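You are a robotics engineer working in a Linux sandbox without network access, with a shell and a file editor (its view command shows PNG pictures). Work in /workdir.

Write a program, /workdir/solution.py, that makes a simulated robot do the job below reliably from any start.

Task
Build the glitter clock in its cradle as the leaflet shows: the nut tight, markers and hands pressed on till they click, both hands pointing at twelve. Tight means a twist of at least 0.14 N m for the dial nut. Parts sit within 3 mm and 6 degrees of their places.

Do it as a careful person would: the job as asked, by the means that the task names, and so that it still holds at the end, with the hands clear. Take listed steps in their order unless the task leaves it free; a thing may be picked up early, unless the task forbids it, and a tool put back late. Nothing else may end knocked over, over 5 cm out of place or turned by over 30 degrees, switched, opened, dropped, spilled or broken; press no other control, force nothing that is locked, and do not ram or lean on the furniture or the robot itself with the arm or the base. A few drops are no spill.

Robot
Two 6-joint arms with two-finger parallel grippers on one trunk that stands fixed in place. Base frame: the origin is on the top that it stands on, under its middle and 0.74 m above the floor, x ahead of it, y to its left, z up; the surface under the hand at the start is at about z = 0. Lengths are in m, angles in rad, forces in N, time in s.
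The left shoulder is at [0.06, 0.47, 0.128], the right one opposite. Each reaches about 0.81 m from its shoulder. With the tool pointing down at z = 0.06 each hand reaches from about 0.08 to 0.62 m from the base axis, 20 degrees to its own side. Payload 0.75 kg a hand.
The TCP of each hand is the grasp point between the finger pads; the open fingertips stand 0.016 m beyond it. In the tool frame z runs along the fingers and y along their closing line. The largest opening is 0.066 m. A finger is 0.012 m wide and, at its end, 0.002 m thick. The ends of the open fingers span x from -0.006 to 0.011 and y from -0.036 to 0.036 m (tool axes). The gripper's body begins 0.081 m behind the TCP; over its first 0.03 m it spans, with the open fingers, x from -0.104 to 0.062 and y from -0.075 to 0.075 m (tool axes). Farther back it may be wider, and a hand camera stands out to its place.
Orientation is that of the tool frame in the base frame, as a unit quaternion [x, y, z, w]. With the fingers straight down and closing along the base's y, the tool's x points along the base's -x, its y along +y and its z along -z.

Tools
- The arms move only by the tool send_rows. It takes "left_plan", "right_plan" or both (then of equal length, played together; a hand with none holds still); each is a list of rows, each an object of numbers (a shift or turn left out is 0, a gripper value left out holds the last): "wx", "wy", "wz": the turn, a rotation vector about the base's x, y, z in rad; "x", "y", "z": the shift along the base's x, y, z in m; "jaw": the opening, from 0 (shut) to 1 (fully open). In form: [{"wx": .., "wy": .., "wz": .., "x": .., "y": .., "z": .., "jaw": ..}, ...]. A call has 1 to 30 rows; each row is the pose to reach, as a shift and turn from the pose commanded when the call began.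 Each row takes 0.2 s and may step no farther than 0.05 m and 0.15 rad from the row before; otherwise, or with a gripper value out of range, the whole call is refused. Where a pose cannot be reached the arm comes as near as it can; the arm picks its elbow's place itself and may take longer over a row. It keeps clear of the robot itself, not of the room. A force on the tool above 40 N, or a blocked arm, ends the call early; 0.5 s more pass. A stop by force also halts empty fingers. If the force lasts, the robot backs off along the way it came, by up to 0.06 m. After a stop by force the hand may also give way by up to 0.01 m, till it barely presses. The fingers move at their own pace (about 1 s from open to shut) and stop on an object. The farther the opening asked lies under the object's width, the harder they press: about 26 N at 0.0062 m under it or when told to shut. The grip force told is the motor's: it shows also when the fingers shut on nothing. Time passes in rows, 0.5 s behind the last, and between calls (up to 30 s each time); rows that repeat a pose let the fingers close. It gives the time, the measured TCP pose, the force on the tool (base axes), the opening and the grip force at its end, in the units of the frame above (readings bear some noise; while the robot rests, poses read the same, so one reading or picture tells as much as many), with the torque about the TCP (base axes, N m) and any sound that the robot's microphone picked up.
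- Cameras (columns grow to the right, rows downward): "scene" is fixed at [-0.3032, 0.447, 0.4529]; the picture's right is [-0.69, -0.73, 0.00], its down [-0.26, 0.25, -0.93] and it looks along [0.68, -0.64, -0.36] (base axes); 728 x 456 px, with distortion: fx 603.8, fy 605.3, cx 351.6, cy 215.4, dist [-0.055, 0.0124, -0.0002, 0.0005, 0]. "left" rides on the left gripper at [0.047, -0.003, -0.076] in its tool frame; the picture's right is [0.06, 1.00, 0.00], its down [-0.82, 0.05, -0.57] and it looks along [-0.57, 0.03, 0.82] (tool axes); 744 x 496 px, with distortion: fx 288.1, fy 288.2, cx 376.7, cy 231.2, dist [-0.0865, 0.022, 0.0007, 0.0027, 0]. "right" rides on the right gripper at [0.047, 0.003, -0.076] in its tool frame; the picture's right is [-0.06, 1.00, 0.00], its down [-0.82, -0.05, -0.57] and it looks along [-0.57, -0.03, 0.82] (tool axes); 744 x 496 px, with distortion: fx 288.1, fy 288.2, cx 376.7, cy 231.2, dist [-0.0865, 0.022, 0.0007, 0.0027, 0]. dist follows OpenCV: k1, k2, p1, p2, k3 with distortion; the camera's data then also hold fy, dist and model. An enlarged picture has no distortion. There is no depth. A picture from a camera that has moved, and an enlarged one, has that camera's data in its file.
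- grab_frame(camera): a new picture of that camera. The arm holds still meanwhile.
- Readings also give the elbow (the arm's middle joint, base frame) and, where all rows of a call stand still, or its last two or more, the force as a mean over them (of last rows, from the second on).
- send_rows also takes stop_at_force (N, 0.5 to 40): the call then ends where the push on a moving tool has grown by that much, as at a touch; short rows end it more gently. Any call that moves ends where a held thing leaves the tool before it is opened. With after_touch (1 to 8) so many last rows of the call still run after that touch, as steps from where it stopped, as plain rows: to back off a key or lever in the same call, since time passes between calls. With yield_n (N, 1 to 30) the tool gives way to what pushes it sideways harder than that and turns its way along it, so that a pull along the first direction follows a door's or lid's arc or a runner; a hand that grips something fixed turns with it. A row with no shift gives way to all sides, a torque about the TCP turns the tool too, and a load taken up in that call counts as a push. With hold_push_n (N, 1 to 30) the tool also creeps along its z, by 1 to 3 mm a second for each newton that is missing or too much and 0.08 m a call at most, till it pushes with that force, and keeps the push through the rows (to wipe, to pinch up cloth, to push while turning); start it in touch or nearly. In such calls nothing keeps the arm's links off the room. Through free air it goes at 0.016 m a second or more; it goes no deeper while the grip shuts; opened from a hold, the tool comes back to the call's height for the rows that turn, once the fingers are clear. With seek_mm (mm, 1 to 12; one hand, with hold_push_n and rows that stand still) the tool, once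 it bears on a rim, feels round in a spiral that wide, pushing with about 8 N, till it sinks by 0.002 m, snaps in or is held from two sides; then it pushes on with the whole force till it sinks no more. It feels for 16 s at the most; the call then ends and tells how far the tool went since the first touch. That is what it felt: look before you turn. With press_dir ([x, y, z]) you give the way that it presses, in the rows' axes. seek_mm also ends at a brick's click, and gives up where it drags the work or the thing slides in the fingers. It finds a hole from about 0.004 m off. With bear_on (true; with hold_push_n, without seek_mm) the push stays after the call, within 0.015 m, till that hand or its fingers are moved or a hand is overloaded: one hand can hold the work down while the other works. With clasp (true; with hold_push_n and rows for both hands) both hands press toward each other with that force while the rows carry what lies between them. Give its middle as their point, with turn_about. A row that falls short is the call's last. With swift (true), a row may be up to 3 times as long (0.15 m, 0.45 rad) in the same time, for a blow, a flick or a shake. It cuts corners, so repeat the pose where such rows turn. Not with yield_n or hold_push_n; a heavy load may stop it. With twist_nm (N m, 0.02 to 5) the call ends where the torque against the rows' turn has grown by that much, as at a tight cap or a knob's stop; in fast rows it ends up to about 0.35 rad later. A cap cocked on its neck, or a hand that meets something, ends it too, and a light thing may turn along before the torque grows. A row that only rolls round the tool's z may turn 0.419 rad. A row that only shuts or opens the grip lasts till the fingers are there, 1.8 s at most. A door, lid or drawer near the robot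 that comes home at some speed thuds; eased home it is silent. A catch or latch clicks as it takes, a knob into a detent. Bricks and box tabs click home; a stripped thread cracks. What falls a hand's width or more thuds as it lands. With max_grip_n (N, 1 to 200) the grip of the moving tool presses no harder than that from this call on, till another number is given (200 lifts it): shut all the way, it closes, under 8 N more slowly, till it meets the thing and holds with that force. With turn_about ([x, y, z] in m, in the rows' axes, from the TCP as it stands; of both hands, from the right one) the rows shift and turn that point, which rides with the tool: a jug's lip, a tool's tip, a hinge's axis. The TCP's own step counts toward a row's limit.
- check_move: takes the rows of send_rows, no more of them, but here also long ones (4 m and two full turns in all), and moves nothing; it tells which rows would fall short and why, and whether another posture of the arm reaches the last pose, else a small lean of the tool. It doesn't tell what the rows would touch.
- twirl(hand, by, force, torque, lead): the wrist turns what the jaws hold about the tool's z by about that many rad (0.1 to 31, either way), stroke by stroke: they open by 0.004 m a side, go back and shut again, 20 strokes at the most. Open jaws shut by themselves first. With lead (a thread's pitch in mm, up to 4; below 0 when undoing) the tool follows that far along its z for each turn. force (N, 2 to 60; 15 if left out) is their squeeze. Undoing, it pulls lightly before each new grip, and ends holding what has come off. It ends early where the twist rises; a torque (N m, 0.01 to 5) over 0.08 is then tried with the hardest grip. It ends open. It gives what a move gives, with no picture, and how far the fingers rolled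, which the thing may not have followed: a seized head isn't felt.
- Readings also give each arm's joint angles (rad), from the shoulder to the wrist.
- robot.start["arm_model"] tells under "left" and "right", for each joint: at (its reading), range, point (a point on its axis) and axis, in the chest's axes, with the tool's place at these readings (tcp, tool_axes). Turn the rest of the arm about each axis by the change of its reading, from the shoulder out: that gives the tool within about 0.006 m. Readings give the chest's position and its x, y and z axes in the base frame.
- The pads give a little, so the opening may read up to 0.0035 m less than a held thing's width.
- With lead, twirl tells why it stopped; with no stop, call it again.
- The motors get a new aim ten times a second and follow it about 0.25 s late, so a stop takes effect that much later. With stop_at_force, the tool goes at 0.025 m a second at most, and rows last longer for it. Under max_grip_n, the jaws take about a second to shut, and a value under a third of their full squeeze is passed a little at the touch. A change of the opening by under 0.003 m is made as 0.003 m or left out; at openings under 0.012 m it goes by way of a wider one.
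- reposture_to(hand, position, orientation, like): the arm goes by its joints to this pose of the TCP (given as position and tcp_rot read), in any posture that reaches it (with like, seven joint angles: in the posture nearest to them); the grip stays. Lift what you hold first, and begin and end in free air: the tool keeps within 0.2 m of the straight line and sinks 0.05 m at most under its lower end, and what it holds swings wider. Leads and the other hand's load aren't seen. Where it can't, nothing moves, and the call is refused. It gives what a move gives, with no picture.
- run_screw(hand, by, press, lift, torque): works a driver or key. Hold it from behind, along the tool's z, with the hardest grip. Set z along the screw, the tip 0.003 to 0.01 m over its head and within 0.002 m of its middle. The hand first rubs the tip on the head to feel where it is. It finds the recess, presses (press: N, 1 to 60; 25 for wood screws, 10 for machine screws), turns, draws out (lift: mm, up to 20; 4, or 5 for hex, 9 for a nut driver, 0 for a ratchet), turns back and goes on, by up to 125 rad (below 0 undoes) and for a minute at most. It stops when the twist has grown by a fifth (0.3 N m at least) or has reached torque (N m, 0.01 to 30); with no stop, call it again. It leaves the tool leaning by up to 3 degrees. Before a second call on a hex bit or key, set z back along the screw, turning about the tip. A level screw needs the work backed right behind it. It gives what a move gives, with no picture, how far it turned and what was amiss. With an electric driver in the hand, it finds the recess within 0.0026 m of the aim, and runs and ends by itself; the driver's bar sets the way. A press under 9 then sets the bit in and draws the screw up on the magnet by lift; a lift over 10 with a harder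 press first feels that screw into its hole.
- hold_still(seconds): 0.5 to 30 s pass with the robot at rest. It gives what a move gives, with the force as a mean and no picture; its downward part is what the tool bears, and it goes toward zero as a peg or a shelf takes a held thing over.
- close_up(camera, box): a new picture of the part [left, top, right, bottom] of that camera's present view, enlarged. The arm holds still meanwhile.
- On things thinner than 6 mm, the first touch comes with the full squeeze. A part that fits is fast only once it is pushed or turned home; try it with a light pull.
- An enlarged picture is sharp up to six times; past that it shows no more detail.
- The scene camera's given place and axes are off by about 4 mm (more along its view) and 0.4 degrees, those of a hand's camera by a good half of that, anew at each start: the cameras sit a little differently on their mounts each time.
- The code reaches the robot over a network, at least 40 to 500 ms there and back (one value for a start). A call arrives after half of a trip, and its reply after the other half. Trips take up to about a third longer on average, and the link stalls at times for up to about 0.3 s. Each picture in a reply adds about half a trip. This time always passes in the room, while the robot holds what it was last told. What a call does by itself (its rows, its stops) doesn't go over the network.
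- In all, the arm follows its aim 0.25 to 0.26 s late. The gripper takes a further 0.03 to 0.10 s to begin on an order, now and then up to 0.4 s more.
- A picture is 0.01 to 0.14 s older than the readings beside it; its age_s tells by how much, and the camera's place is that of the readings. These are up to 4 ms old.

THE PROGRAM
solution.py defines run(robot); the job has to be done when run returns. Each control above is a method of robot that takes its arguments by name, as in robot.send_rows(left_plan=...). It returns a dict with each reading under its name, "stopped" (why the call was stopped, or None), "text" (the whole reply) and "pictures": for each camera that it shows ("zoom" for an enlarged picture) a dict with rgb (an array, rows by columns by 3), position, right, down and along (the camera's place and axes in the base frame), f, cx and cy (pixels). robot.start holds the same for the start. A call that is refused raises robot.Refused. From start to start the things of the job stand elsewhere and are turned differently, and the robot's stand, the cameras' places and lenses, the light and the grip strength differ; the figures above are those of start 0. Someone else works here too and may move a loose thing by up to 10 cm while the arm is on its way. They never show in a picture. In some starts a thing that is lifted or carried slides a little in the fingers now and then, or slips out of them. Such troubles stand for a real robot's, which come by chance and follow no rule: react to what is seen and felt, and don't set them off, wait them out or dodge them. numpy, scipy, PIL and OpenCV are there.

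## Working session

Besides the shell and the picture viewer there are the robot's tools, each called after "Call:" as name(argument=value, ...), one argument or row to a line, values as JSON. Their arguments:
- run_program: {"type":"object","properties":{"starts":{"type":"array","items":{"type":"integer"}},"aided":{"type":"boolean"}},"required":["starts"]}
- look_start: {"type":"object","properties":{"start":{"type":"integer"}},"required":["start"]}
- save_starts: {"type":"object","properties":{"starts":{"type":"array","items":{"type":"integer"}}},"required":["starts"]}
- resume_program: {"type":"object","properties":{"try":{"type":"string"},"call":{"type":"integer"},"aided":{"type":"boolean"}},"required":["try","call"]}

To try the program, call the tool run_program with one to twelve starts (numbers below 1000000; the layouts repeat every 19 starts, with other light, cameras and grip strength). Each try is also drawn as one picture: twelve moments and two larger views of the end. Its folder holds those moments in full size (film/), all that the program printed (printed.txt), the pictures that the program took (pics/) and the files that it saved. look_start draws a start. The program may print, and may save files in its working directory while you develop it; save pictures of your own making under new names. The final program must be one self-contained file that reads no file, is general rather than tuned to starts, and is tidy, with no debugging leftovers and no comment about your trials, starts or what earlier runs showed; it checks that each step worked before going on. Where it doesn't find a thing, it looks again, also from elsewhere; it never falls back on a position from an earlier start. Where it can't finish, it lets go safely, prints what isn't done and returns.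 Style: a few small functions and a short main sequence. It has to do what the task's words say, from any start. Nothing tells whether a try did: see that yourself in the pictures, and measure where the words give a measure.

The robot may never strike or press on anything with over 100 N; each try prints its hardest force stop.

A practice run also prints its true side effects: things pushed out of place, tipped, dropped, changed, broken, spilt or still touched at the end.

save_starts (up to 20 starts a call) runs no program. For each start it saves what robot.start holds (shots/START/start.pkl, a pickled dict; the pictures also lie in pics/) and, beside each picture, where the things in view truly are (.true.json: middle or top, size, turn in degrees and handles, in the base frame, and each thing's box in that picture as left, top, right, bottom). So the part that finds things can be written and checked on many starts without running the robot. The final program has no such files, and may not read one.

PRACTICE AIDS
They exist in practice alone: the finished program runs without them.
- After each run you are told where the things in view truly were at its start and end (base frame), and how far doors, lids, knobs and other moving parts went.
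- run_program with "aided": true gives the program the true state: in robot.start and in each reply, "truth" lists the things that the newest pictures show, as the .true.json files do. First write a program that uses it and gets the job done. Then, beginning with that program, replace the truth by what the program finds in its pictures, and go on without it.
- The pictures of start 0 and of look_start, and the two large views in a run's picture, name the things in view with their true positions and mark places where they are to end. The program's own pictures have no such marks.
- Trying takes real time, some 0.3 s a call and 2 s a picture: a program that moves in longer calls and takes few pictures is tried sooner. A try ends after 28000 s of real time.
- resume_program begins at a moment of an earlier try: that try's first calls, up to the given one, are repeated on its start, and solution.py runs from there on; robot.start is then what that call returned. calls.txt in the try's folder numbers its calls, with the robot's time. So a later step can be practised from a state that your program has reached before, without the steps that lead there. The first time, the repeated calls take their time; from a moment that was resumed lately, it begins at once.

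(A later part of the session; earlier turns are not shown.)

```bash
cd /workdir/dev/src; cat a_geom.py c_arm.py d_scene.py
```

```text
import collections
import copy
import itertools

import cv2
import numpy as np
from scipy.optimize import least_squares
from scipy.spatial.transform import Rotation

MM = 0.001
DEG = np.pi / 180
inv = np.linalg.inv
norm = np.linalg.norm


# ---------------------------------------------------------------- poses (4 x 4, also stacked)

def pose(position=(0, 0, 0), axes=np.eye(3)):
    position, axes = np.asarray(position, float), np.asarray(axes, float)
    result = np.zeros(np.broadcast_shapes(position.shape[:-1], axes.shape[:-2]) + (4, 4))
    result[..., :3, :3], result[..., :3, 3], result[..., 3, 3] = axes, position, 1
    return result


def spin(axis, angle):
    """The turn about coordinate axis 0, 1 or 2."""
    result = pose(np.zeros(np.shape(angle) + (3,)))
    i, j = (axis + 1) % 3, (axis + 2) % 3
    result[..., i, i] = result[..., j, j] = np.cos(angle)
    result[..., j, i], result[..., i, j] = np.sin(angle), -np.sin(angle)
    return result


def turns(count):
    return spin(2, np.arange(count) * 2 * np.pi / count)


def from_vector(vector):
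    """The pose for a shift followed by a rotation vector."""
    vector = np.array(vector, float)
    return pose(vector[..., :3], Rotation.from_rotvec(vector[..., 3:]).as_matrix())


def to_vector(frame):
    return np.concatenate([frame[..., :3, 3], Rotation.from_matrix(frame[..., :3, :3]).as_rotvec()], -1)


def moved(frame, points):
    return points @ np.swapaxes(frame[..., :3, :3], -1, -2) + frame[..., None, :3, 3]


def difference(goal, start):
    """Shift and turn from one pose to another, in the base's axes."""
    turn = goal[..., :3, :3] @ np.swapaxes(start[..., :3, :3], -1, -2)
    return to_vector(pose(goal[..., :3, 3] - start[..., :3, 3], turn))


def raised(frame, height):
    return pose((0, 0, height)) @ frame


def heading(frame):
    return np.arctan2(frame[1, 0], frame[0, 0])


def levelled(frame, level):
    return pose((*frame[:2, 3], level)) @ spin(2, heading(frame))


def wrapped(angle):
    return (angle + np.pi) % (2 * np.pi) - np.pi


def downward(yaw, pitch=0.0):
    """The tool pointing down with its camera behind it, seen along yaw; pitch swings the fingers ahead."""
    return spin(2, yaw) @ spin(1, np.pi - np.asarray(pitch))


# ---------------------------------------------------------------- kinematics

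# The program's tool frame lies between the fingertips: TIP is its place in the frame of the TCP.
UPPER_ARM, FOREARM, TIP = np.array([0.05955, 0, 0.3]), 0.3, np.array([0.0028, 0, 0.016])
HAND = TIP + (0, 0, 0.1997)
LINKS = [(2, pose()), (1, pose(UPPER_ARM)), (1, pose((FOREARM, 0, 0))), (0, pose()), (1, pose()),
         (0, spin(1, np.pi / 2) @ pose(HAND))]
JOINT_LOW = np.array([-2.0, -1.2, -1.1, -1.9, 0.2, -2.9])
JOINT_HIGH = np.array([2.0, 1.17, 1.45, 1.9, 2.1, 2.9])


def link_frames(joints, shoulder):
    """The frame at the end of each link; the last one is the tool's."""
    frames = [pose(shoulder)]
    for index, (axis, link) in enumerate(LINKS):
        frames.append(frames[-1] @ spin(axis, joints[..., index]) @ link)
    return frames[1:]


def solve_joints(tool, shoulder, stretch=0.9999):
    """Elbow-up joint angles for a tool pose; out of reach, those of the arm stretched toward it."""
    wrist = tool[..., :3, 3] - tool[..., :3, :3] @ HAND - shoulder
    upper, bend, span = norm(UPPER_ARM), np.arctan2(UPPER_ARM[0], UPPER_ARM[2]), norm(wrist, axis=-1)
    chord = np.clip(span, 0.05, stretch * (upper + FOREARM))
    at_shoulder = np.arccos((upper ** 2 + chord ** 2 - FOREARM ** 2) / (2 * upper * chord))
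    at_elbow = np.arccos((upper ** 2 + FOREARM ** 2 - chord ** 2) / (2 * upper * FOREARM))
    waist = np.arctan2(wrist[..., 1], wrist[..., 0])
    lean = np.arccos(wrist[..., 2] / span) - at_shoulder - bend
    elbow = np.pi / 2 - at_elbow + bend
    rest = spin(1, -lean - elbow) @ spin(2, -waist) @ tool @ spin(1, -np.pi / 2)
    return np.stack([waist, lean, elbow, np.arctan2(rest[..., 1, 0], -rest[..., 2, 0]),
                     np.arccos(np.clip(rest[..., 0, 0], -1, 1)),
                     np.arctan2(rest[..., 0, 1], rest[..., 0, 2])], -1)
from b_vision import *  # DEV


# ---------------------------------------------------------------- the arm

class Trouble(Exception):
    """A step did not work out as it should."""


FULL_OPENING, SAFE_HEIGHT = 0.066, 0.065
ROW_KEYS = ("x", "y", "z", "wx", "wy", "wz")
HOME, WRIST = np.array([0, 0.05, -0.1, 0, 1.62, 0]), np.array([-0.05, 0, -0.15, 1])
# What the readings miss: the shoulder's place and lean, joint zeros, sag under gravity, the camera's mount.
ERROR_SPREAD = np.repeat([0.008, 0.005, 0.04, 0.015, 0.004, 0.005], [3, 2, 6, 4, 3, 3])
FRICTION, FRICTION_PER_REACH = np.array([1.5, 2, 4, 2.5, 3.5, 1]) / 1000, np.array([0, 35, 8, 0, 0, 0]) / 1000
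# How far each joint's aim must lead, per N m at the shoulder, for a push straight down.
GIVE = np.array([0, 1, 0.37, 0, 0, 0]) / 215
# Cuts through a finger, in mm: z, least and greatest x, its inner and outer side beyond half the opening.
FINGER = [(0, -5.5, 5.5, 0, 2), (-5, -7.5, 6.6, 0.5, 4), (-10, -9.4, 7.7, 1, 6.3), (-16, -11.7, 9, 1.5, 9),
          (-26, -15.5, 11, 2.6, 13.3), (-36, -19.5, 13, 3.8, 17.5), (-52, -26, 16.5, 5.5, 24.5), (-72, -32, 25, 7.5, 28)]
BODY = MM * np.array([(x, y, -93) for x in (-27, 21) for y in range(-78, 79, 26)]
                     + [(x, y, -111) for x in (-112, -85, -58) for y in (-28, 0, 28)]
                     + [(x, y, z) for x, z in ((47, -76), (64, -89)) for y in (-14, 14)]
                     + [(x, y, z) for x in (-40, 35) for y in (-40, 40) for z in (-145, -215)])
# The robot keeps its hand this far from a block of these half sizes at the foot of its arm.
FOOT_DISTANCE, FOOT = 0.097, np.array([0.029, 0.022, 0.042])


def finger_points(opening, side, margin=0.0):
    return np.array([(x * MM + np.sign(x) * margin, side * (opening / 2 + y), z * MM + margin)
                     for z, low, high, inner, outer in FINGER for x in (low, 0, high)
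                     for y in (inner * MM - margin, outer * MM + margin)])


def gripper_points(opening):
    return np.vstack([finger_points(opening, -1), finger_points(opening, 1), BODY])


class Arm:
    """One arm. Poses given to it and by it are true ones; it turns them into readings with its error model."""

    def __init__(self, robot, side, scene):
        self.robot, self.side, self.scene = robot, side, scene
        self.shoulder = np.array([0.06, 0.47 if side == "left" else -0.47, 0.128])
        self.errors, self.tint, self.calibrated, self.rounds = np.zeros(21), np.ones(3), False, 0
        self.partner, self.load, self.hold, self.held_width, self.snapped = None, None, None, 0.0, False
        self.shunned = []
        self.note(robot.start)
        self.aimed = self.joints
        self.mount = inv(self.reading) @ camera_pose(robot.start["pictures"][side])

    def note(self, reply):
        """Take over the readings of a reply; tells why the call was stopped, if it was."""
        side = self.side
        axes = Rotation.from_quat(reply[side + "_tcp_rot"]).as_matrix()
        self.reading = pose(reply[side + "_position"], axes) @ pose(TIP)
        self.joints, self.width = solve_joints(self.reading, self.shoulder), reply[side + "_width"]
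        self.force, self.reply = np.array(reply[side + "_ft_force"]), reply
        text = reply.get("text", "")
        if "snap" in text or "pop" in text:
            self.snapped = text.rfind("snap") > text.rfind("pop")
        stopped = reply.get("stopped") or "out of reach" * ("out of reach" in text)
        if stopped:
            self.aimed = self.joints
        if self.load:
            self.follow_load()
        return stopped

    def follow_load(self):
        """Move the load along with the hand. When the movement slips, the fingers may catch it again by its shaft."""
        load = self.load
        load.pose = self.tool @ self.hold
        if self.width < 0.7 * self.held_width:
            self.width = self.held_width = self.robot.hold_still(seconds=1.5)[self.side + "_width"]
            if self.width > 1.5 * MM:
                self.hold = pose((0, 0, 0.025 * (load.shape is MOVEMENT))) @ self.hold
            else:
                self.load, load.pose, load.askew = None, levelled(load.pose, 0), load.shape is MOVEMENT
            raise Trouble(f"the {load.shape.name} has slipped {'in' if self.load else 'out of'} the fingers")

    def true_tool(self, joints, errors=None):
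        errors = self.errors if errors is None else errors
        frames, angles = link_frames(joints, self.shoulder), joints + errors[5:11]
        for index in range(1, 5):
            lever = frames[-1][..., :3, 3] - frames[index - 1][..., :3, 3]
            angles[..., index] += errors[10 + index] * np.cross(frames[index][..., :3, LINKS[index][0]], lever)[..., 2]
        return pose(self.shoulder) @ from_vector([*errors[:5], 0]) @ link_frames(angles, np.zeros(3))[-1]

    def true_camera(self, joints, errors=None):
        errors = self.errors if errors is None else errors
        return self.true_tool(joints, errors) @ self.mount @ from_vector(errors[15:])

    @property
    def tool(self):
        return self.true_tool(self.joints)

    def joints_for(self, tool):
        joints = wanted = solve_joints(tool, self.shoulder, 0.997)
        for _ in range(3):
            joints = joints + wrapped(wanted - solve_joints(self.true_tool(joints), self.shoulder))
        return joints

    def bearing(self, point):
        return np.arctan2(point[1] - self.shoulder[1], point[0] - self.shoulder[0])

    def points(self, joints, opening):
        """Points all over the gripper and what it holds, in these postures."""
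        load = [moved(self.hold, solid[::1 + len(solid) // 40]) for solid in self.load.shape.bulk] if self.load else []
        return moved(self.true_tool(joints), np.vstack([gripper_points(opening), *load]))

    def gap(self, joints, opening, ignore=()):
        """How clear of everything the gripper, its load and the arm are in these postures."""
        frames = link_frames(joints, self.shoulder)
        elbow = (frames[1] @ pose((-UPPER_ARM[0], 0, 0)))[..., None, :3, 3]
        past_foot = np.abs(moved(frames[-1], gripper_points(FULL_OPENING)) - self.shoulder * (1, 1, 0)) - FOOT
        return np.min([self.scene.gap(self.points(joints, opening), (*ignore, self.load)), self.scene.room_gap(elbow) - 0.06,
                       norm(np.maximum(past_foot, 0), axis=-1).min(-1) - FOOT_DISTANCE], 0)

    def awkwardness(self, tools, opening, ignore=(), least=0.0005, ample=0.008):
        """How strained, cramped or near to a pose that failed each of these tool poses is; infinite if impossible."""
        joints, total = self.joints_for(tools), np.full(tools.shape[:-2], np.inf)
        valid = ((joints > JOINT_LOW) & (joints < JOINT_HIGH)).all(-1)
        valid &= solve_joints(tools, self.shoulder)[..., 2] > JOINT_LOW[2]
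        if valid.any():
            gaps = self.gap(joints[valid], opening, ignore)
            strain = (np.maximum(np.abs(joints[valid] - HOME) - (9, 0.8, 0.8, 0.6, 0.7, 1.6), 0) ** 2).sum(1)
            total[valid] = np.where(gaps < least, np.inf, strain + 4 * ramp(gaps, ample, least) ** 2)
        for tool in self.shunned:
            total += 20 * ramp(norm((tools - tool) @ WRIST, axis=-1), 0.1, 0.03)
        return total

    def in_steps(self, start, goal, step):
        """Postures from one to another, so close together that the tool moves no more than a step between them."""
        tools = link_frames(np.linspace(start, goal, 11), self.shoulder)[-1]
        moves = difference(tools[1:], tools[:-1])
        count = max(norm(moves[:, :3], axis=1).max() / step, norm(moves[:, 3:], axis=1).max() / min(0.14, 4 * step))
        return np.linspace(start, goal, int(10 * count) + 2)[1:]

    def send(self, aims, opening=None, **options):
        """Change the joints' aims as these do from their first; tells why the arm was stopped, if it was."""
        aims = np.array(aims) - aims[0] + self.aimed
        path = link_frames(aims, self.shoulder)[-1] @ pose(-TIP)
        for first in range(0, len(path) - 1, 22):
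            rows = [dict(zip(ROW_KEYS, step)) for step in difference(path[first + 1:first + 23], path[first]).tolist()]
            if opening is not None:
                rows[0]["jaw"] = float(np.clip(opening / FULL_OPENING, 0, 1))
            self.aimed = aims[first + len(rows)]
            stopped = self.note(self.robot.send_rows(**{self.side + "_plan": rows}, **options))
            if stopped:
                return stopped

    def anchor(self):
        """Command the present pose outright, so that the joints' aims are known exactly."""
        self.aimed, tcp = self.joints, self.reading @ pose(-TIP)
        self.note(self.robot.reposture_to(hand=self.side, position=tcp[:3, 3].tolist(), like=self.reply[self.side + "_joint angles"],
                                          orientation=Rotation.from_matrix(tcp[:3, :3]).as_quat().tolist()))

    def roll(self, angle, step=0.38, **options):
        """Turn the last joint alone."""
        angles = np.r_[np.linspace(0, angle, int(abs(angle) / step) + 2), angle]
        return self.send(np.outer(angles, np.eye(6)[5]), **options)

    def play(self, postures, rest, opening=None, **options):
        """Send the arm through these postures, leading each joint by the angle that its friction swallows."""
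        reach = norm(link_frames(postures[-1], np.zeros(3))[-1][:2, 3])
        friction, lead, aims = FRICTION + reach * FRICTION_PER_REACH, np.zeros(6), [self.joints]
        for before, after in zip([self.joints, *postures], postures):
            lead = np.clip(lead + 20 * (after - before), -friction, friction)
            aims.extend(self.in_steps(aims[-1], after + lead, 0.046))
        return self.send(aims + aims[-1:] * rest + [postures[-1]], opening, **options)

    def route(self, tool, opening, margin):
        """Postures that lead to a pose through free air, rising toward the home posture as far as is needed."""
        ends, routes = np.array([self.joints, self.joints_for(tool)]), []
        for blend in (0, 0.1, 0.2, 0.35, 0.6, 1):
            corners = [ends[0], *(ends + blend * (HOME - ends) * (0, 1, 1, 1, 1, 0)), ends[1]]
            probes = np.vstack([self.in_steps(a, b, 0.008) for a, b in zip([ends[0], *corners], corners)])
            gaps, heights = self.gap(probes, opening), self.points(probes, opening)[..., 2].min(1)
            away = norm(self.true_tool(probes)[:, None, :2, 3] - self.true_tool(ends)[:, :2, 3], axis=2)
            lack = max((np.minimum((gaps[[0, -1]] - MM + away / 6).min(1), margin) - gaps).max(),
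                       (np.minimum((heights[[0, -1]] - 5 * MM + away / 2).min(1), SAFE_HEIGHT) - heights).max())
            routes.append((lack, corners))
            if lack < 0:
                break
        lack, corners = min(routes, key=lambda route: route[0])
        lack > 0 and log("  CRAMPED", round(lack * 1e3, 1), [round(route[0] * 1e3) for route in routes])  # DEV
        if lack > margin + 0.01:
            raise Trouble(f"the {self.side} arm has no free way")
        return corners

    def travel(self, tool, opening=None, step=0.035, margin=0.015):
        corners = self.route(tool, max(self.width, opening or 0), margin)
        legs = [self.in_steps(a, b, step) for a, b in zip(corners, corners[1:]) if norm(a - b) > 0]
        stopped = self.play(np.vstack(legs or corners[-1:]), 3, opening)
        if stopped:
            self.shunned.append(tool)
            raise Trouble(f"the {self.side} arm was stopped on its way: {stopped}")

    def glide(self, tool, step=0.01, rest=4, opening=None, **options):
        """Go straight to a near pose; tells why the arm was stopped, if it was."""
        start = self.tool
        move = to_vector(inv(start) @ tool)
        count = int(max(norm(move[:3]) / step, norm(move[3:]) / min(0.13, 10 * step))) + 1
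        joints = self.joints_for(start @ from_vector(np.linspace(0, 1, count + 1)[1:, None] * move))
        return self.play(joints, rest, opening, **options)

    def settle(self, tool, tolerance=0.7 * MM, tries=5):
        """Creep up to a pose until the soft joints have really got there."""
        for _ in range(tries):
            miss = difference(tool, self.tool)
            log("   settle", np.round(miss * 1e3, 1))  # DEV
            if norm(miss[:2]) < tolerance and abs(miss[2]) < 3 * tolerance and norm(miss[3:]) < 1.5 * DEG:
                return
            if self.glide(tool):
                raise Trouble("the hand met something")

    def feel(self, tools):
        """Go through poses that something may keep the hand from, and stop pressing on it afterwards."""
        joints = self.joints_for(tools)
        if self.play(joints, 3):
            raise Trouble("the hand met something")
        self.send([joints[-1], self.joints])

    def lower(self, tool):
        """Come gently down to a pose; tells how far above it the hand has stayed."""
        height = (self.tool - tool)[2, 3] - 2 * MM
        self.feel(pose([(0, 0, z) for z in np.linspace(height, -MM, int(abs(height) / (3 * MM)) + 2)]) @ tool)
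        log("   lower", np.round(difference(self.tool, tool) * 1e3, 1), self.force)  # DEV
        return (self.tool - tool)[2, 3]

    def push(self, *forces):
        """Add these forces, one after the other, to a push straight down: the soft joints aim past the touch."""
        return self.send(np.outer([0, *forces], norm(self.reading[:2, 3] - self.shoulder[:2]) * GIVE))

    def press(self, force):
        self.push(*force * np.array([0.3, 0.55, 0.75, 0.9, 1, 1, 1, 1, 0.6, 0.3, 0, 0, 0]))

    def grip(self, opening, **options):
        self.play(self.joints[None], 5, opening, **options)

    def develop(self, data):
        """The picture for a camera's data, with the camera where it truly was."""
        joints = solve_joints(camera_pose(data) @ inv(self.mount), self.shoulder)
        fingers = [moved(self.true_tool(joints), finger_points(data["opening"], side, MM)) for side in (-1, 1)]
        picture = Picture(data, self.true_camera(joints), self.tint, fingers)
        picture.data, picture.joints = data, joints
        return picture

    def picture(self, target=None, radius=None, of_load=False):
        """A wide picture, or an enlarged one of what lies within a radius round the target."""
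        if target is None:
            data = self.robot.grab_frame(camera=self.side)["pictures"][self.side]
        else:
            lens = Picture(self.robot.start["pictures"][self.side], self.true_camera(self.joints))
            middle, half = np.clip(lens.project(target), 40, lens.size - 40), radius * lens.pixels_per_metre(target)
            corners = np.clip(middle + np.outer((-1, 1), (1.2, 1)) * max(half, 41), 0, lens.size - 1)
            data = self.robot.close_up(camera=self.side, box=corners.astype(int).ravel().tolist())["pictures"]["zoom"]
        log_picture(self, data)  # DEV
        picture = self.develop({**data, "opening": self.width})
        if self.load and not of_load:
            picture.hide(self.load.solids(MM if radius else 5 * MM))
        return picture

    def view(self, target, distance, yaws, slants, drops, costs=0.0, least=0.02):
        """The best tool pose that shows the target from this distance, or None.

        The line of sight has a yaw and a slant from the vertical; `drop` puts it below the picture's middle.
        """
        yaws, slants, drops, costs = (grid.ravel() for grid in np.broadcast_arrays(yaws, slants, drops, costs))
        sight = 35 * DEG + drops
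        behind = np.c_[np.sin(sight), 0 * sight, -np.cos(sight)] * distance - self.mount[:3, 3]
        tools = pose(target) @ downward(self.bearing(target) + yaws, slants - sight) @ pose(behind)
        costs = costs + self.awkwardness(tools, FULL_OPENING, least=least, ample=least + 0.02)
        return tools[costs.argmin()] if np.isfinite(costs.min()) else None
from c_arm import *  # DEV


# ---------------------------------------------------------------- what stands on the table

class Thing:
    """Something in the scene: `sure` once it was seen from close by, `fitted` once it is part of the clock."""

    def __init__(self, shape, frame, seen_from=None):
        self.shape, self.pose, self.seen_from = shape, frame, seen_from
        self.sure, self.fitted, self.askew, self.setbacks, self.turned = False, False, False, 0, 0

    @property
    def place(self):
        return self.pose[:3, 3]

    @property
    def middle(self):
        return (self.pose @ pose(self.shape.middle))[:3, 3]

    def solids(self, margin=0.0):
        return [moved(self.pose, solid + margin * np.sign(solid - solid.mean(0))) for solid in self.shape.bulk]


TRUNK = Shape("trunk", black, [lathe((75, 0), (75, 110)), lathe((55, 0), (55, 700))])
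ARM_BASE = Shape("arm base", black, [lathe((105, 0), (105, 25)), lathe((70, 0), (70, 150))])
STAND = Shape("stand", brown, [lathe((45, 0), (45, 45))])
BIG = [TRAY, CRADLE, MOVEMENT, DIAL]
MAP_STEP, MAP_CORNER, MAP_SIZE = 0.005, np.array([-0.3, -0.9]), (240, 340)
GROUND = np.stack([*np.meshgrid(*[MAP_CORNER[i] + MAP_STEP * np.arange(MAP_SIZE[i]) for i in (0, 1)], indexing="ij"),
                   np.zeros(MAP_SIZE)], -1)


def distance_map(blocked):
    return cv2.distanceTransform((~blocked).astype(np.uint8), cv2.DIST_L2, 5) * MAP_STEP


def look_up(ground_map, points):
    cells = np.clip(np.round((points[..., :2] - MAP_CORNER) / MAP_STEP), 0, np.array(MAP_SIZE) - 1).astype(int)
    return ground_map[cells[..., 0], cells[..., 1]]


def tidied(mask, holes, specks):
    closed = cv2.morphologyEx(mask.astype(np.uint8), cv2.MORPH_CLOSE, np.ones((holes, holes)))
    return cv2.morphologyEx(closed, cv2.MORPH_OPEN, np.ones((specks, specks))) > 0


class Scene:
    """The known things, and maps of the distance to the walls and leaflet and to cloth on the table."""

    def __init__(self):
        self.stand = Thing(STAND, pose((0, 0, -1)))
        self.fixed = [self.stand, Thing(TRUNK, pose())] + [Thing(ARM_BASE, pose((0.06, y, 0))) for y in (-0.47, 0.47)]
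        self.things = []
        self.room = self.cloth = np.ones(MAP_SIZE)

    def the(self, shape):
        return next((thing for thing in self.things if thing.shape is shape), None)

    def built_in(self, shape):
        return next((thing for thing in self.things if thing.shape is shape and thing.fitted), None)

    def loose(self):
        return [thing for thing in self.things if thing.shape not in BIG and not thing.fitted]

    def move(self, thing, frame):
        """Note a thing's new pose; the parts of the clock move together."""
        change = frame @ inv(thing.pose)
        for other in self.things:
            if other is thing or other.fitted and thing.fitted:
                other.pose = change @ other.pose

    def level(self, place):
        """The height of what a small thing rests on at this place."""
        for shape, top in ((DIAL, FACE), (TRAY, 5 * MM)):
            thing = self.the(shape)
            if thing and shape.distance(moved(inv(thing.pose), np.array([[*place[:2], thing.place[2]]])))[0] < 0:
                return thing.place[2] + top
        return 0.0

    def room_gap(self, points):
        leaning = points - points[..., 2:] * (0.3, 0, 0)
        return look_up(self.room, leaning).min(-1)

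    def gap(self, points, ignore=()):
        """The least distance from each set of points to anything."""
        gaps = np.minimum(points[..., 2], outside(look_up(self.cloth, points) - MAP_STEP, points[..., 2] - 0.045))
        gaps = np.minimum(gaps.min(-1), self.room_gap(points) - MAP_STEP)
        low, high = points.reshape(-1, 3).min(0), points.reshape(-1, 3).max(0)
        for thing in self.fixed + self.things:
            extent = (thing.shape.radius + 0.05,) * 2 + (0.1,)
            if thing not in ignore and (thing.place > low - extent).all() and (thing.place < high + extent).all():
                gaps = np.minimum(gaps, thing.shape.distance(moved(inv(thing.pose), points)).min(-1))
        return gaps

    def chart(self, pictures, dial):
        """Make the maps from wide pictures: the walls and the leaflet are paler than the table."""
        total, weight, cloth = np.zeros((3, *MAP_SIZE))
        for picture in map(copy.copy, pictures):
            picture.hide(dial.solids(0.015))
            pixels = picture.project(GROUND)
            shown = picture.shows(pixels) & ((GROUND - picture.camera[:3, 3]) @ picture.camera[:3, 2] > 0.1)
            colours = picture.sample(pixels)
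            share = shown * picture.likeness(plain, colours)
            total, weight = total + share * picture.likeness(paleness, colours), weight + share
            cloth += shown * (picture.likeness(navy, colours) - 2 * share)
        sums = [cv2.GaussianBlur(layer, (0, 0), 1) + 1e-4 * cv2.GaussianBlur(layer, (0, 0), 12) for layer in (total, weight)]
        shade = sums[0] / (sums[1] + 1e-12)
        x, y = GROUND[..., 0], GROUND[..., 1]
        table = np.median(shade[(abs(x - 0.35) < 0.1) & (abs(y + 0.25) < 0.3)])
        tall = tidied((shade > table + 0.055) & ((x > 0.35) & (y < 0.1) | (x > 0.6) | (x > 0.25) & (y < -0.55)), 3, 13)
        tall = np.logical_or.accumulate(tall | tall[int((0.3 - MAP_CORNER[0]) / MAP_STEP)])
        self.room = distance_map(tall) - distance_map(~tall)
        self.cloth = distance_map(tidied(tidied((cloth > 0.3) & (x > 0.1) & (y > 0), 1, 5), 25, 1))


# ---------------------------------------------------------------- recognising the large things

def best_fit(pictures, shape, guesses, slack, reaches, count=160):
    return max((Fit(pictures, shape, guess, slack, reaches, count) for guess in guesses), key=lambda fit: fit.match)


def twelve_direction(picture, middle):
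    """The dial's yaw from its colours: it is blue at nine and red at three."""
    points = middle + MM * np.array([(x, y, 0) for x in range(-55, 56, 5) for y in range(-55, 56, 5)
                                     if np.hypot(x, y) < 55])
    pixels = picture.project(points)
    redness = picture.likeness(lambda red, blue, light: red - blue / 2, picture.sample(pixels[None]))[0]
    shown = picture.shows(pixels)
    slope = np.linalg.lstsq(np.c_[points[:, :2], np.ones(len(points))][shown], redness[shown], rcond=None)[0]
    return np.arctan2(slope[1], slope[0])


def wall_contrast(picture, frame):
    """How much brighter the wall round the cradle's pocket and notch is than the shade on its two sides."""
    x, y = np.meshgrid(np.arange(-45, 46), np.arange(-45, 52))
    block, pocket, notch = (np.maximum(abs(x) - width / 2, abs(y - middle) - length / 2)
                            for width, length, middle in ((73, 83, 5), (57.5, 57.5, 0), (19, 40, 19)))
    beside = np.maximum(block, -np.minimum(pocket, notch))
    light = np.log(picture.sample(picture.project(moved(frame, MM * np.dstack([x, y, 35 + 0 * x]))))[..., 0] + 10)
    return light[abs(beside + 2) < 1.5].mean() - light[abs(beside - 1.5) < 1.1].mean()


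def spot(picture, shape, level):
    """Fits for all that looks like this large thing in a picture, standing at this level."""
    sides = shape.size[:2]
    top = level + shape.solids[0][:, 2].max()
    for blob in blobs(picture, shape.material, top, 0.6 * sides.min(), 9):
        if blob.width < 0.75 * sides.min() or blob.length > 1.25 * sides.max() + 0.025:
            continue
        if shape is DIAL:
            blob.middle = cv2.minEnclosingCircle(blob.edge / np.float32(MM))[0] * np.array(MM)
            yaws = twelve_direction(picture, np.array([*blob.middle, top])) + np.array([0, -12, 12]) * DEG
        else:
            yaws = blob.direction + np.arange(1, 5, 2 if shape is TRAY else 1) * np.pi / 2
        yield best_fit([picture], shape, [pose((*blob.middle, level)) @ spin(2, yaw) for yaw in yaws],
                       (15, 15, 10, 4, 4, 15), (12, 6, 3), 240)
```

```bash
cd /workdir/dev/src; cat e_survey.py f_parts.py
```

```text
from d_scene import *  # DEV


# ---------------------------------------------------------------- looking round and calibrating

# Where the hands look round from: bearing (degrees) and distance from the shoulder, height, pitch (degrees).
LOOKOUTS = {"right": [(-10, 0.3, 0.26, 0), (-10, 0.24, 0.2, -15), (40, 0.24, 0.2, -15), (70, 0.24, 0.2, -15),
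                      (50, 0.3, 0.26, 0), (50, 0.5, 0.26, 15), (60, 0.45, 0.26, 0), (70, 0.5, 0.26, 15)],
            "left": [(-75, 0.3, 0.25, -10), (-65, 0.36, 0.25, -10), (-45, 0.4, 0.25, 0)]}
PARKING = {"right": (25, 0.27, 0.26, 0), "left": (-5, 0.26, 0.24, 0)}
# Distance, and in degrees the line of sight's yaw, its slant and how far below the picture's middle it lies.
CALIBRATION_VIEWS = [(0.26, 0, 10, 10), (0.36, 0, 30, 0), (0.25, 0, 50, 15), (0.3, -70, 20, 15), (0.2, -140, 30, 5),
                     (0.2, -40, 45, 10), (0.18, 0, 5, 15), (0.2, 40, 45, 10), (0.22, 70, 25, 10), (0.2, 140, 30, 5)]
LOOSELY = (15, 15, 10, 4, 4, 10)


def station(arm, bearing, distance, height, pitch):
    place = arm.shoulder * (1, 1, 0) + (distance * np.cos(bearing * DEG), distance * np.sin(bearing * DEG), height)
    return pose(place) @ downward(bearing * DEG, pitch * DEG)


def park(arm):
    parking = station(arm, *PARKING[arm.side])
    if norm(arm.tool[:3, 3] - parking[:3, 3]) > 0.04:
        arm.travel(parking)


def look_round(arm):
    """Wide pictures of the whole table, each time from slightly different places."""
    pictures, shift = [], np.array([(0, 0, 0, 0), (7, 0.01, 0.01, 2), (3, -0.02, 0.03, -4)])[arm.rounds % 3]
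    arm.rounds += 1
    for lookout in LOOKOUTS[arm.side]:
        arm.travel(station(arm, *lookout + shift))
        pictures.append(arm.picture())
    if arm.calibrated:
        return pictures
    arm.tint = table_tint([picture.data for picture in pictures])
    return [arm.develop(picture.data) for picture in pictures]


def adjust(arm, landmark, fits, freedom):
    """Find the arm's errors, and the landmark's place, that explain these fits; tells how far off each stays."""
    joints = np.array([fit.pictures[0].joints for fit in fits])
    seen = np.array([inv(fit.pictures[0].camera) @ fit.pose for fit in fits])
    noise = inv([fit.information + np.eye(6) for fit in fits]) + np.diag(np.repeat([0.2 * MM, 0.0007], 3) ** 2)
    weights, start = inv(np.linalg.cholesky(noise)), landmark.pose
    spread = np.r_[ERROR_SPREAD, freedom, freedom, 10 * freedom]

    def placed(values):
        return start @ pose((*values[21:23], 0)) @ spin(2, values[23])

    def misfit(values):
        gaps = to_vector(inv(arm.true_camera(joints, values[:21]) @ seen) @ placed(values))
        return np.r_[(weights @ gaps[..., None]).ravel(), values / spread]

    result = least_squares(misfit, np.r_[arm.errors, 0, 0, 0], x_scale=spread, loss="soft_l1", f_scale=3, ftol=1e-4)
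    arm.errors, landmark.pose = result.x[:21], placed(result.x)
    return np.sqrt(np.mean(result.fun[:-24].reshape(-1, 6) ** 2, 1))


def calibrate(arm, landmark):
    """Learn what the arm's readings miss by looking at one thing from many sides."""
    shape, fits = landmark.shape, []
    asides, shares = np.meshgrid(np.arange(-45, 46, 15), (1, 0.75, 0.5))
    for distance, yaw, slant, drop in CALIBRATION_VIEWS:
        top = landmark.place + (0, 0, shape.height)
        tool = arm.view(top, distance, (yaw + asides) * DEG, slant * shares * DEG, drop * DEG,
                        (asides / 30) ** 2 + 3 * (1 - shares), least=0.03)
        if tool is None:
            continue
        arm.travel(tool, margin=0.03)
        picture = arm.picture(top, shape.radius + 0.025)
        guesses = [guess for fit in spot(picture, shape, landmark.place[2]) for guess in fit.pose @ turns(2)
                   if abs(heading(inv(landmark.pose) @ guess)) < 0.25]
        fit = best_fit([picture], shape, [landmark.pose] + guesses, LOOSELY, (12, 6, 3, 1.5, 1), 320)
        log("  view", np.round(to_vector(inv(landmark.pose) @ fit.pose) * 1e3, 1), round(fit.match, 2))  # DEV
        if fit.match > 0.3:
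            fits.append(fit)
            misfits = adjust(arm, landmark, fits, 0.02)
            log("   adjust", np.round(misfits, 1))  # DEV
            if misfits.max() > 2.5:
                del fits[misfits.argmax()]
                adjust(arm, landmark, fits, 0.02)
    if len(fits) < 6:
        raise Trouble(f"the {arm.side} arm's views of the {shape.name} do not agree")
    arm.calibrated = True
    return [fit.pictures[0] for fit in fits]


def learn_dial(arm, dial, pictures):
    """Learn the dial's glitter pattern, and with it refine the arm's errors."""
    for count in (1, len(pictures)):
        pictures, DIAL.pattern = [arm.develop(picture.data) for picture in pictures], None
        dial.pose = Fit(pictures, DIAL, dial.pose, (2, 2, 0.01, 0.01, 0.01, 2), (2, 1, 0.7), 320).pose
        DIAL.pattern = learn_pattern(pictures[:count], dial.pose)
        adjust(arm, dial, [Fit([picture], DIAL, dial.pose, LOOSELY, (3, 1)) for picture in pictures], 0.01)
from e_survey import *  # DEV


# ---------------------------------------------------------------- finding the parts

CHANCE = np.random.default_rng(1)


def look_at(arm, target, distance, yaw, slant):
    """Bring the hand's camera as near to this view of the target as the arm allows."""
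    asides, slants = np.arange(-90, 91, 15)[:, None, None], np.array([0, -12, 12, 24])[:, None]
    for factor in (1, 1.3, 1.8):
        tool = arm.view(target, distance * factor, yaw + asides * DEG, (slant + slants) * DEG,
                        np.array([8, 20]) * DEG, (asides / 30) ** 2 + (slants / 12) ** 2 + np.array([0, 0.7]), 0.025)
        if tool is not None:
            return arm.travel(tool, FULL_OPENING)
    raise Trouble(f"the {arm.side} hand cannot get a view")


def in_plain_view(picture, thing):
    sight = thing.middle - picture.camera[:3, 3]
    pixels = picture.project(np.vstack(thing.solids(4 * MM)))
    return norm(sight[:2]) < -1.15 * sight[2] and norm(sight) < 0.5 and picture.shows(pixels).all()


def still_there(picture, thing):
    points = moved(thing.pose, thing.shape.solids[0] * 0.6 + thing.shape.solids[0].mean(0) * 0.4)
    return picture.likeness(thing.shape.material, picture.sample(picture.project(points)[None])).mean() > 0.15


def unknown(material, length, width):
    return Shape("unknown", material, [slab(length / MM, width / MM, 0.45 * width / MM, (0, 16))])


def sightings(scene, picture):
    """A box round each gold or black patch that is of the size of a small part."""
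    dial = scene.the(DIAL)
    face = dial.place + (0, 0, FACE)
    for material, level in itertools.product((gold, black), [0] + [face[2]] * dial.fitted):
        for blob in blobs(picture, material, level + 8 * MM, 7 * MM, 5 if material is black else 1):
            place = np.array([*blob.middle, level])
            on_dial = norm(picture.on_level(picture.project(place + (0, 0, 8 * MM)), face[2]) - face) < DIAL.radius
            if (blob.whole and 9 * MM < blob.width < 0.032 and blob.length < 0.075 and -0.03 < place[0] < 0.62
                    and min(look_up(scene.room, place), look_up(scene.cloth, place)) > 0.004 and on_dial == (level > 0)):
                yield Thing(unknown(material, blob.length, blob.width), pose(place) @ spin(2, blob.direction), picture.camera[:3, 3])


def overlap(thing, other):
    return (thing.shape.material is other.shape.material
            and thing.shape.distance(moved(inv(thing.pose), other.middle[None]))[0] < 5 * MM)


def spot_best(scene, pictures, shape, level):
    if shape is MOVEMENT:
        pictures = [copy.copy(picture) for picture in pictures]
        for picture in pictures:
            picture.hide([solid for thing in (*scene.fixed, scene.the(DIAL)) for solid in thing.solids()])
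    fits = [fit for picture in pictures for fit in spot(picture, shape, level)
            if fit.match > 0.45 and look_up(scene.room, fit.pose[:3, 3]) > 0.02]
    return max(fits, key=lambda fit: fit.support * fit.match, default=None)


def notice(scene, picture):
    """Bring the scene up to date with a wide picture; tells which small things in it are not settled yet."""
    dial, movement = scene.the(DIAL), scene.the(MOVEMENT)
    for thing in map(scene.the, (TRAY, DIAL) if dial.fitted else BIG):
        fit = spot_best(scene, [picture], thing.shape, thing.place[2])
        if (fit and norm(fit.pose[:2, 3] - thing.place[:2]) > 0.015 + 0.3 * max(0.7 - fit.match, 0)
                and fit.support > 40 + Fit([picture], thing.shape, thing.pose, LOOSELY, (5, 3), 240).support):
            log("  MOVED", thing.shape.name, thing.place * 1e3, fit.pose[:3, 3] * 1e3, fit.match, fit.support)  # DEV
            scene.move(thing, levelled(fit.pose, thing.place[2]))
            thing.sure = False
    picture = copy.copy(picture)
    picture.hide([solid for thing in (*scene.fixed, scene.the(CRADLE), movement) for solid in thing.solids(3 * MM)], dial.solids())
    picture.hide([moved(dial.pose, NUMERAL), *movement.solids(3 * MM)[-2:]]
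                 + [solid for thing in scene.things if thing.fitted and thing.shape not in BIG for solid in thing.solids(3 * MM)])
    for thing in scene.loose():
        if in_plain_view(picture, thing) and not (thing.sure and still_there(picture, thing)):
            scene.things.remove(thing)
    fresh = [new for new in sightings(scene, picture) if not any(old.sure and overlap(old, new) for old in scene.loose())]
    scene.things += [new for new in fresh if not any(overlap(old, new) for old in scene.loose())]
    return fresh


def likelihood(pictures, shape, frame):
    """How well each picture on its own shows this shape at about this pose, roughly and in detail."""
    rough = [Fit([picture], shape, frame, (1.5, 1.5, 1.5, 3, 3, 3), (2.5, 1.5, 1.5), 80) for picture in pictures]
    fine = [Fit(fit.pictures, shape, fit.pose, (1, 1, 1, 3, 3, 3), (1, 0.5, 0.4)) for fit in rough]
    return np.mean([fit.match for fit in rough + fine])


def guesses_for(shape, seen, level):
    """Poses in which a part would cover the patch that was seen; glare may have hidden either end of a hand."""
    count = 8 if shape in LYING else 2 if shape in HANDS else 1
    spare = (shape.size[1] - seen.shape.size[0]) / 2
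    for turn in turns(count):
        frame = pose((*seen.middle[:2], level)) @ spin(2, heading(seen.pose) + np.pi / 2) @ turn
        rays = moved(frame, np.vstack(shape.solids)) - seen.seen_from
        patch = moved(inv(seen.pose), seen.seen_from + rays * (seen.middle - seen.seen_from)[2] / rays[:, 2:])
        frame = pose(-seen.pose[:3, :2] @ (patch.max(0) + patch.min(0))[:2] / 2) @ frame
        yield from frame @ pose([(0, spare, 0), (0, -spare, 0)] if shape in HANDS and spare > 3 * MM else [(0, 0, 0)])


def recognise(pictures, seen, level):
    """The part and pose that explain best what these close pictures show of a thing, and how well."""
    slack, found = (5, 5, 3 if level > 0.01 else 1.5, 10 if level else 1, 1, 25), []
    for shape in ROUND + HANDS + LYING + [POCKETED] * int(0 < level < 0.01):
        if shape.material is seen[0].shape.material:
            guesses = [guess for each in seen[-3:] for guess in guesses_for(shape, each, level)]
            best = best_fit(pictures, shape, guesses, slack, (6, 4, 2.5, 1.5, 1), 80).pose
            found += [(likelihood(pictures, shape, frame), shape, frame)
                      for frame in [best] + [best @ spin(2, np.pi)] * (shape in LYING)]
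    log("   recognise", [(entry[1].name, float(round(entry[0], 2))) for entry in found])  # DEV
    return max(found, key=lambda entry: entry[0])


def examine(arm, thing):
    """Look at a small thing from close by and from several sides, to settle what it is and how it lies."""
    def look(yaw):
        look_at(arm, target, 0.2, yaw, 30)
        near = [other for other in notice(scene, arm.picture())
                if other.shape.material is material and norm(other.middle - target) < 0.03]
        seen.extend(sorted(near, key=lambda other: norm(other.middle - target))[:1])
        latest = (seen or [thing])[-1]
        pictures.append(arm.picture(latest.middle, latest.shape.size.max() / 2 + 0.014))
        return latest.middle

    scene, pictures, material, aside = arm.scene, [], thing.shape.material, CHANCE.uniform(-10, 10)
    seen = [copy.copy(thing)] * (thing.shape.name == "unknown" and thing.seen_from is not None)
    target, thing.sure, from_afar = thing.middle, False, len(seen)
    thing.setbacks += 0.1
    for yaw in (aside - 55, aside + 55):
        target = look(yaw * DEG)
    if seen:
        match, shape, frame = recognise(pictures, seen, scene.level(target))
        if shape in LYING:
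            look(wrapped(2 * (heading(frame) - arm.bearing(target))) / 2)
            match, shape, frame = recognise(pictures, seen, scene.level(target))
        if match < 0.35:
            shape, frame = unknown(material, 0.02, 0.02), levelled(pose(target), frame[2, 3])
        thing.shape, thing.pose = shape, frame
        fitted = any(other.fitted and other.shape not in BIG and overlap(other, thing) for other in scene.things)
        thing.sure = (match >= 0.35 or len(seen) > from_afar) and not fitted
        log("  examined", thing.shape.name, np.round(thing.middle * 1e3, 1), round(heading(thing.pose) / DEG), round(match, 2))  # DEV
    stale = [other for other in scene.loose() if not other.sure and any(overlap(other, each) for each in (thing, *seen))]
    scene.things = [other for other in scene.things if other not in (thing, *stale)] + [thing] * thing.sure


def trace(arm, movement):
    """Find a fallen movement, which may lie aslant or on top of something, by its gold shaft amid black."""
    spots = movement.place * (1, 1, 0) + MM * np.moveaxis(np.mgrid[-100:101:2, -100:101:2, 16:70:2], 0, -1).reshape(101, -1, 3)
    pictures, votes = [], 0
    for yaw in (-75 * DEG, 0, 75 * DEG):
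        look_at(arm, movement.middle, 0.24, yaw, 25)
        picture = arm.picture(movement.middle, 0.11)
        pixels, scale = picture.project(spots), picture.pixels_per_metre(movement.middle)
        layer = (cv2.GaussianBlur(picture.likeness(gold), (0, 0), 2 * MM * scale)
                 * cv2.GaussianBlur(picture.likeness(black) * picture.clear, (0, 0), 12 * MM * scale))
        votes = votes + np.log(0.02 + cv2.remap(layer, pixels.astype(np.float32), None, cv2.INTER_LINEAR))
        pictures.append(picture)
    leans = np.array([pose(), *(turns(6) @ spin(0, 20 * DEG))])
    guesses = (pose(spots.reshape(-1, 3)[votes.argmax()]) @ leans[:, None] @ turns(16) @ pose((0, 0, -0.02))).reshape(-1, 4, 4)
    for keep, reaches in ((12, (8, 5, 3)), (4, (8, 5, 3, 2)), (1, (5, 3, 2, 1.5))):
        fits = sorted((Fit(pictures, MOVEMENT, guess, (3, 3, 3, 12, 12, 15), reaches, 100) for guess in guesses),
                      key=lambda fit: -fit.match)
        guesses = [fit.pose for fit in fits[:keep]]
    log("  traced", to_vector(fits[0].pose) * 1e3, round(fits[0].match, 2))  # DEV
    movement.sure = fits[0].match > 0.23
    movement.pose = fits[0].pose if movement.sure else levelled(arm.scene.the(CRADLE).pose, 0)
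    return movement.sure


def measure(arm, thing):
    """Look at the cradle, the movement or the dial from two sides, and settle its pose; tells if it is there."""
    shape, pictures = thing.shape, []
    if thing.askew:
        return trace(arm, thing)
    for yaw in (-55 * DEG, 55 * DEG):
        look_at(arm, thing.middle, shape.radius + 0.14, yaw, 15)
        wide = arm.picture()
        fit = spot_best(arm.scene, [wide], shape, thing.place[2]) or Fit([wide], shape, thing.pose, LOOSELY, (8, 5, 3))
        if fit.match < 0.45:
            return False
        if norm(fit.pose[:2, 3] - thing.place[:2]) > 0.006:
            pictures = []
        arm.scene.move(thing, levelled(fit.pose, thing.place[2]))
        notice(arm.scene, wide)
        pictures.append(arm.picture(thing.middle, shape.radius + 0.02))
    guesses = [thing.pose @ spin(2, turn * np.pi / 2) for turn in range(1 if shape is DIAL else 4)]
    fit = best_fit(pictures, shape, guesses, (10, 10, 1, 0.5, 0.5, 10), (8, 4, 2, 1), 300)
    arm.scene.move(thing, fit.pose)
    thing.sure = fit.match > 0.4
    if shape is CRADLE:
        thing.pose = max((fit.pose @ spin(2, turn * np.pi / 2) for turn in range(4)),
                         key=lambda frame: sum(wall_contrast(picture, frame) for picture in pictures))
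    log("  measured", shape.name, np.round(thing.place * 1e3, 1), round(heading(thing.pose) / DEG, 1), round(fit.match, 2))  # DEV
    return thing.sure


def search(arm):
    """Look round once more, and give what could not be made out before another chance."""
    for thing in arm.scene.loose():
        thing.sure &= thing.shape.name != "unknown"
    for picture in look_round(arm):
        notice(arm.scene, picture)


def locate(arm, shape):
    """The cradle, the movement or the dial, with its pose settled."""
    thing = arm.scene.the(shape)
    if not thing.sure and not measure(arm, thing):
        raise Trouble(f"the {shape.name} cannot be made out")
    return thing


def find(arm, kind):
    """The handiest loose part of this kind, seen from close by, or None; what lies on the dial comes first."""
    def unlikeliness(thing):
        sides = np.sort(thing.shape.size[:2]) - np.sort(kind.size[:2])
        size = 0 if thing.shape.kind is kind else norm(np.maximum(np.abs(sides - (0, 4 * MM)) - (2 * MM, 6 * MM), 0))
        return (norm(thing.place - arm.shoulder) + 30 * size + thing.setbacks
                - 0.5 * (thing.shape.kind is kind) - 1.5 * (thing.place[2] > 0.03))

    for _ in range(20):
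        thing = min((thing for thing in arm.scene.loose() if thing.shape.material is kind.material
                     and (thing.shape.kind is kind or not thing.sure)), key=unlikeliness, default=None)
        if thing is None or thing.sure:
            return thing
        examine(arm, thing)
```

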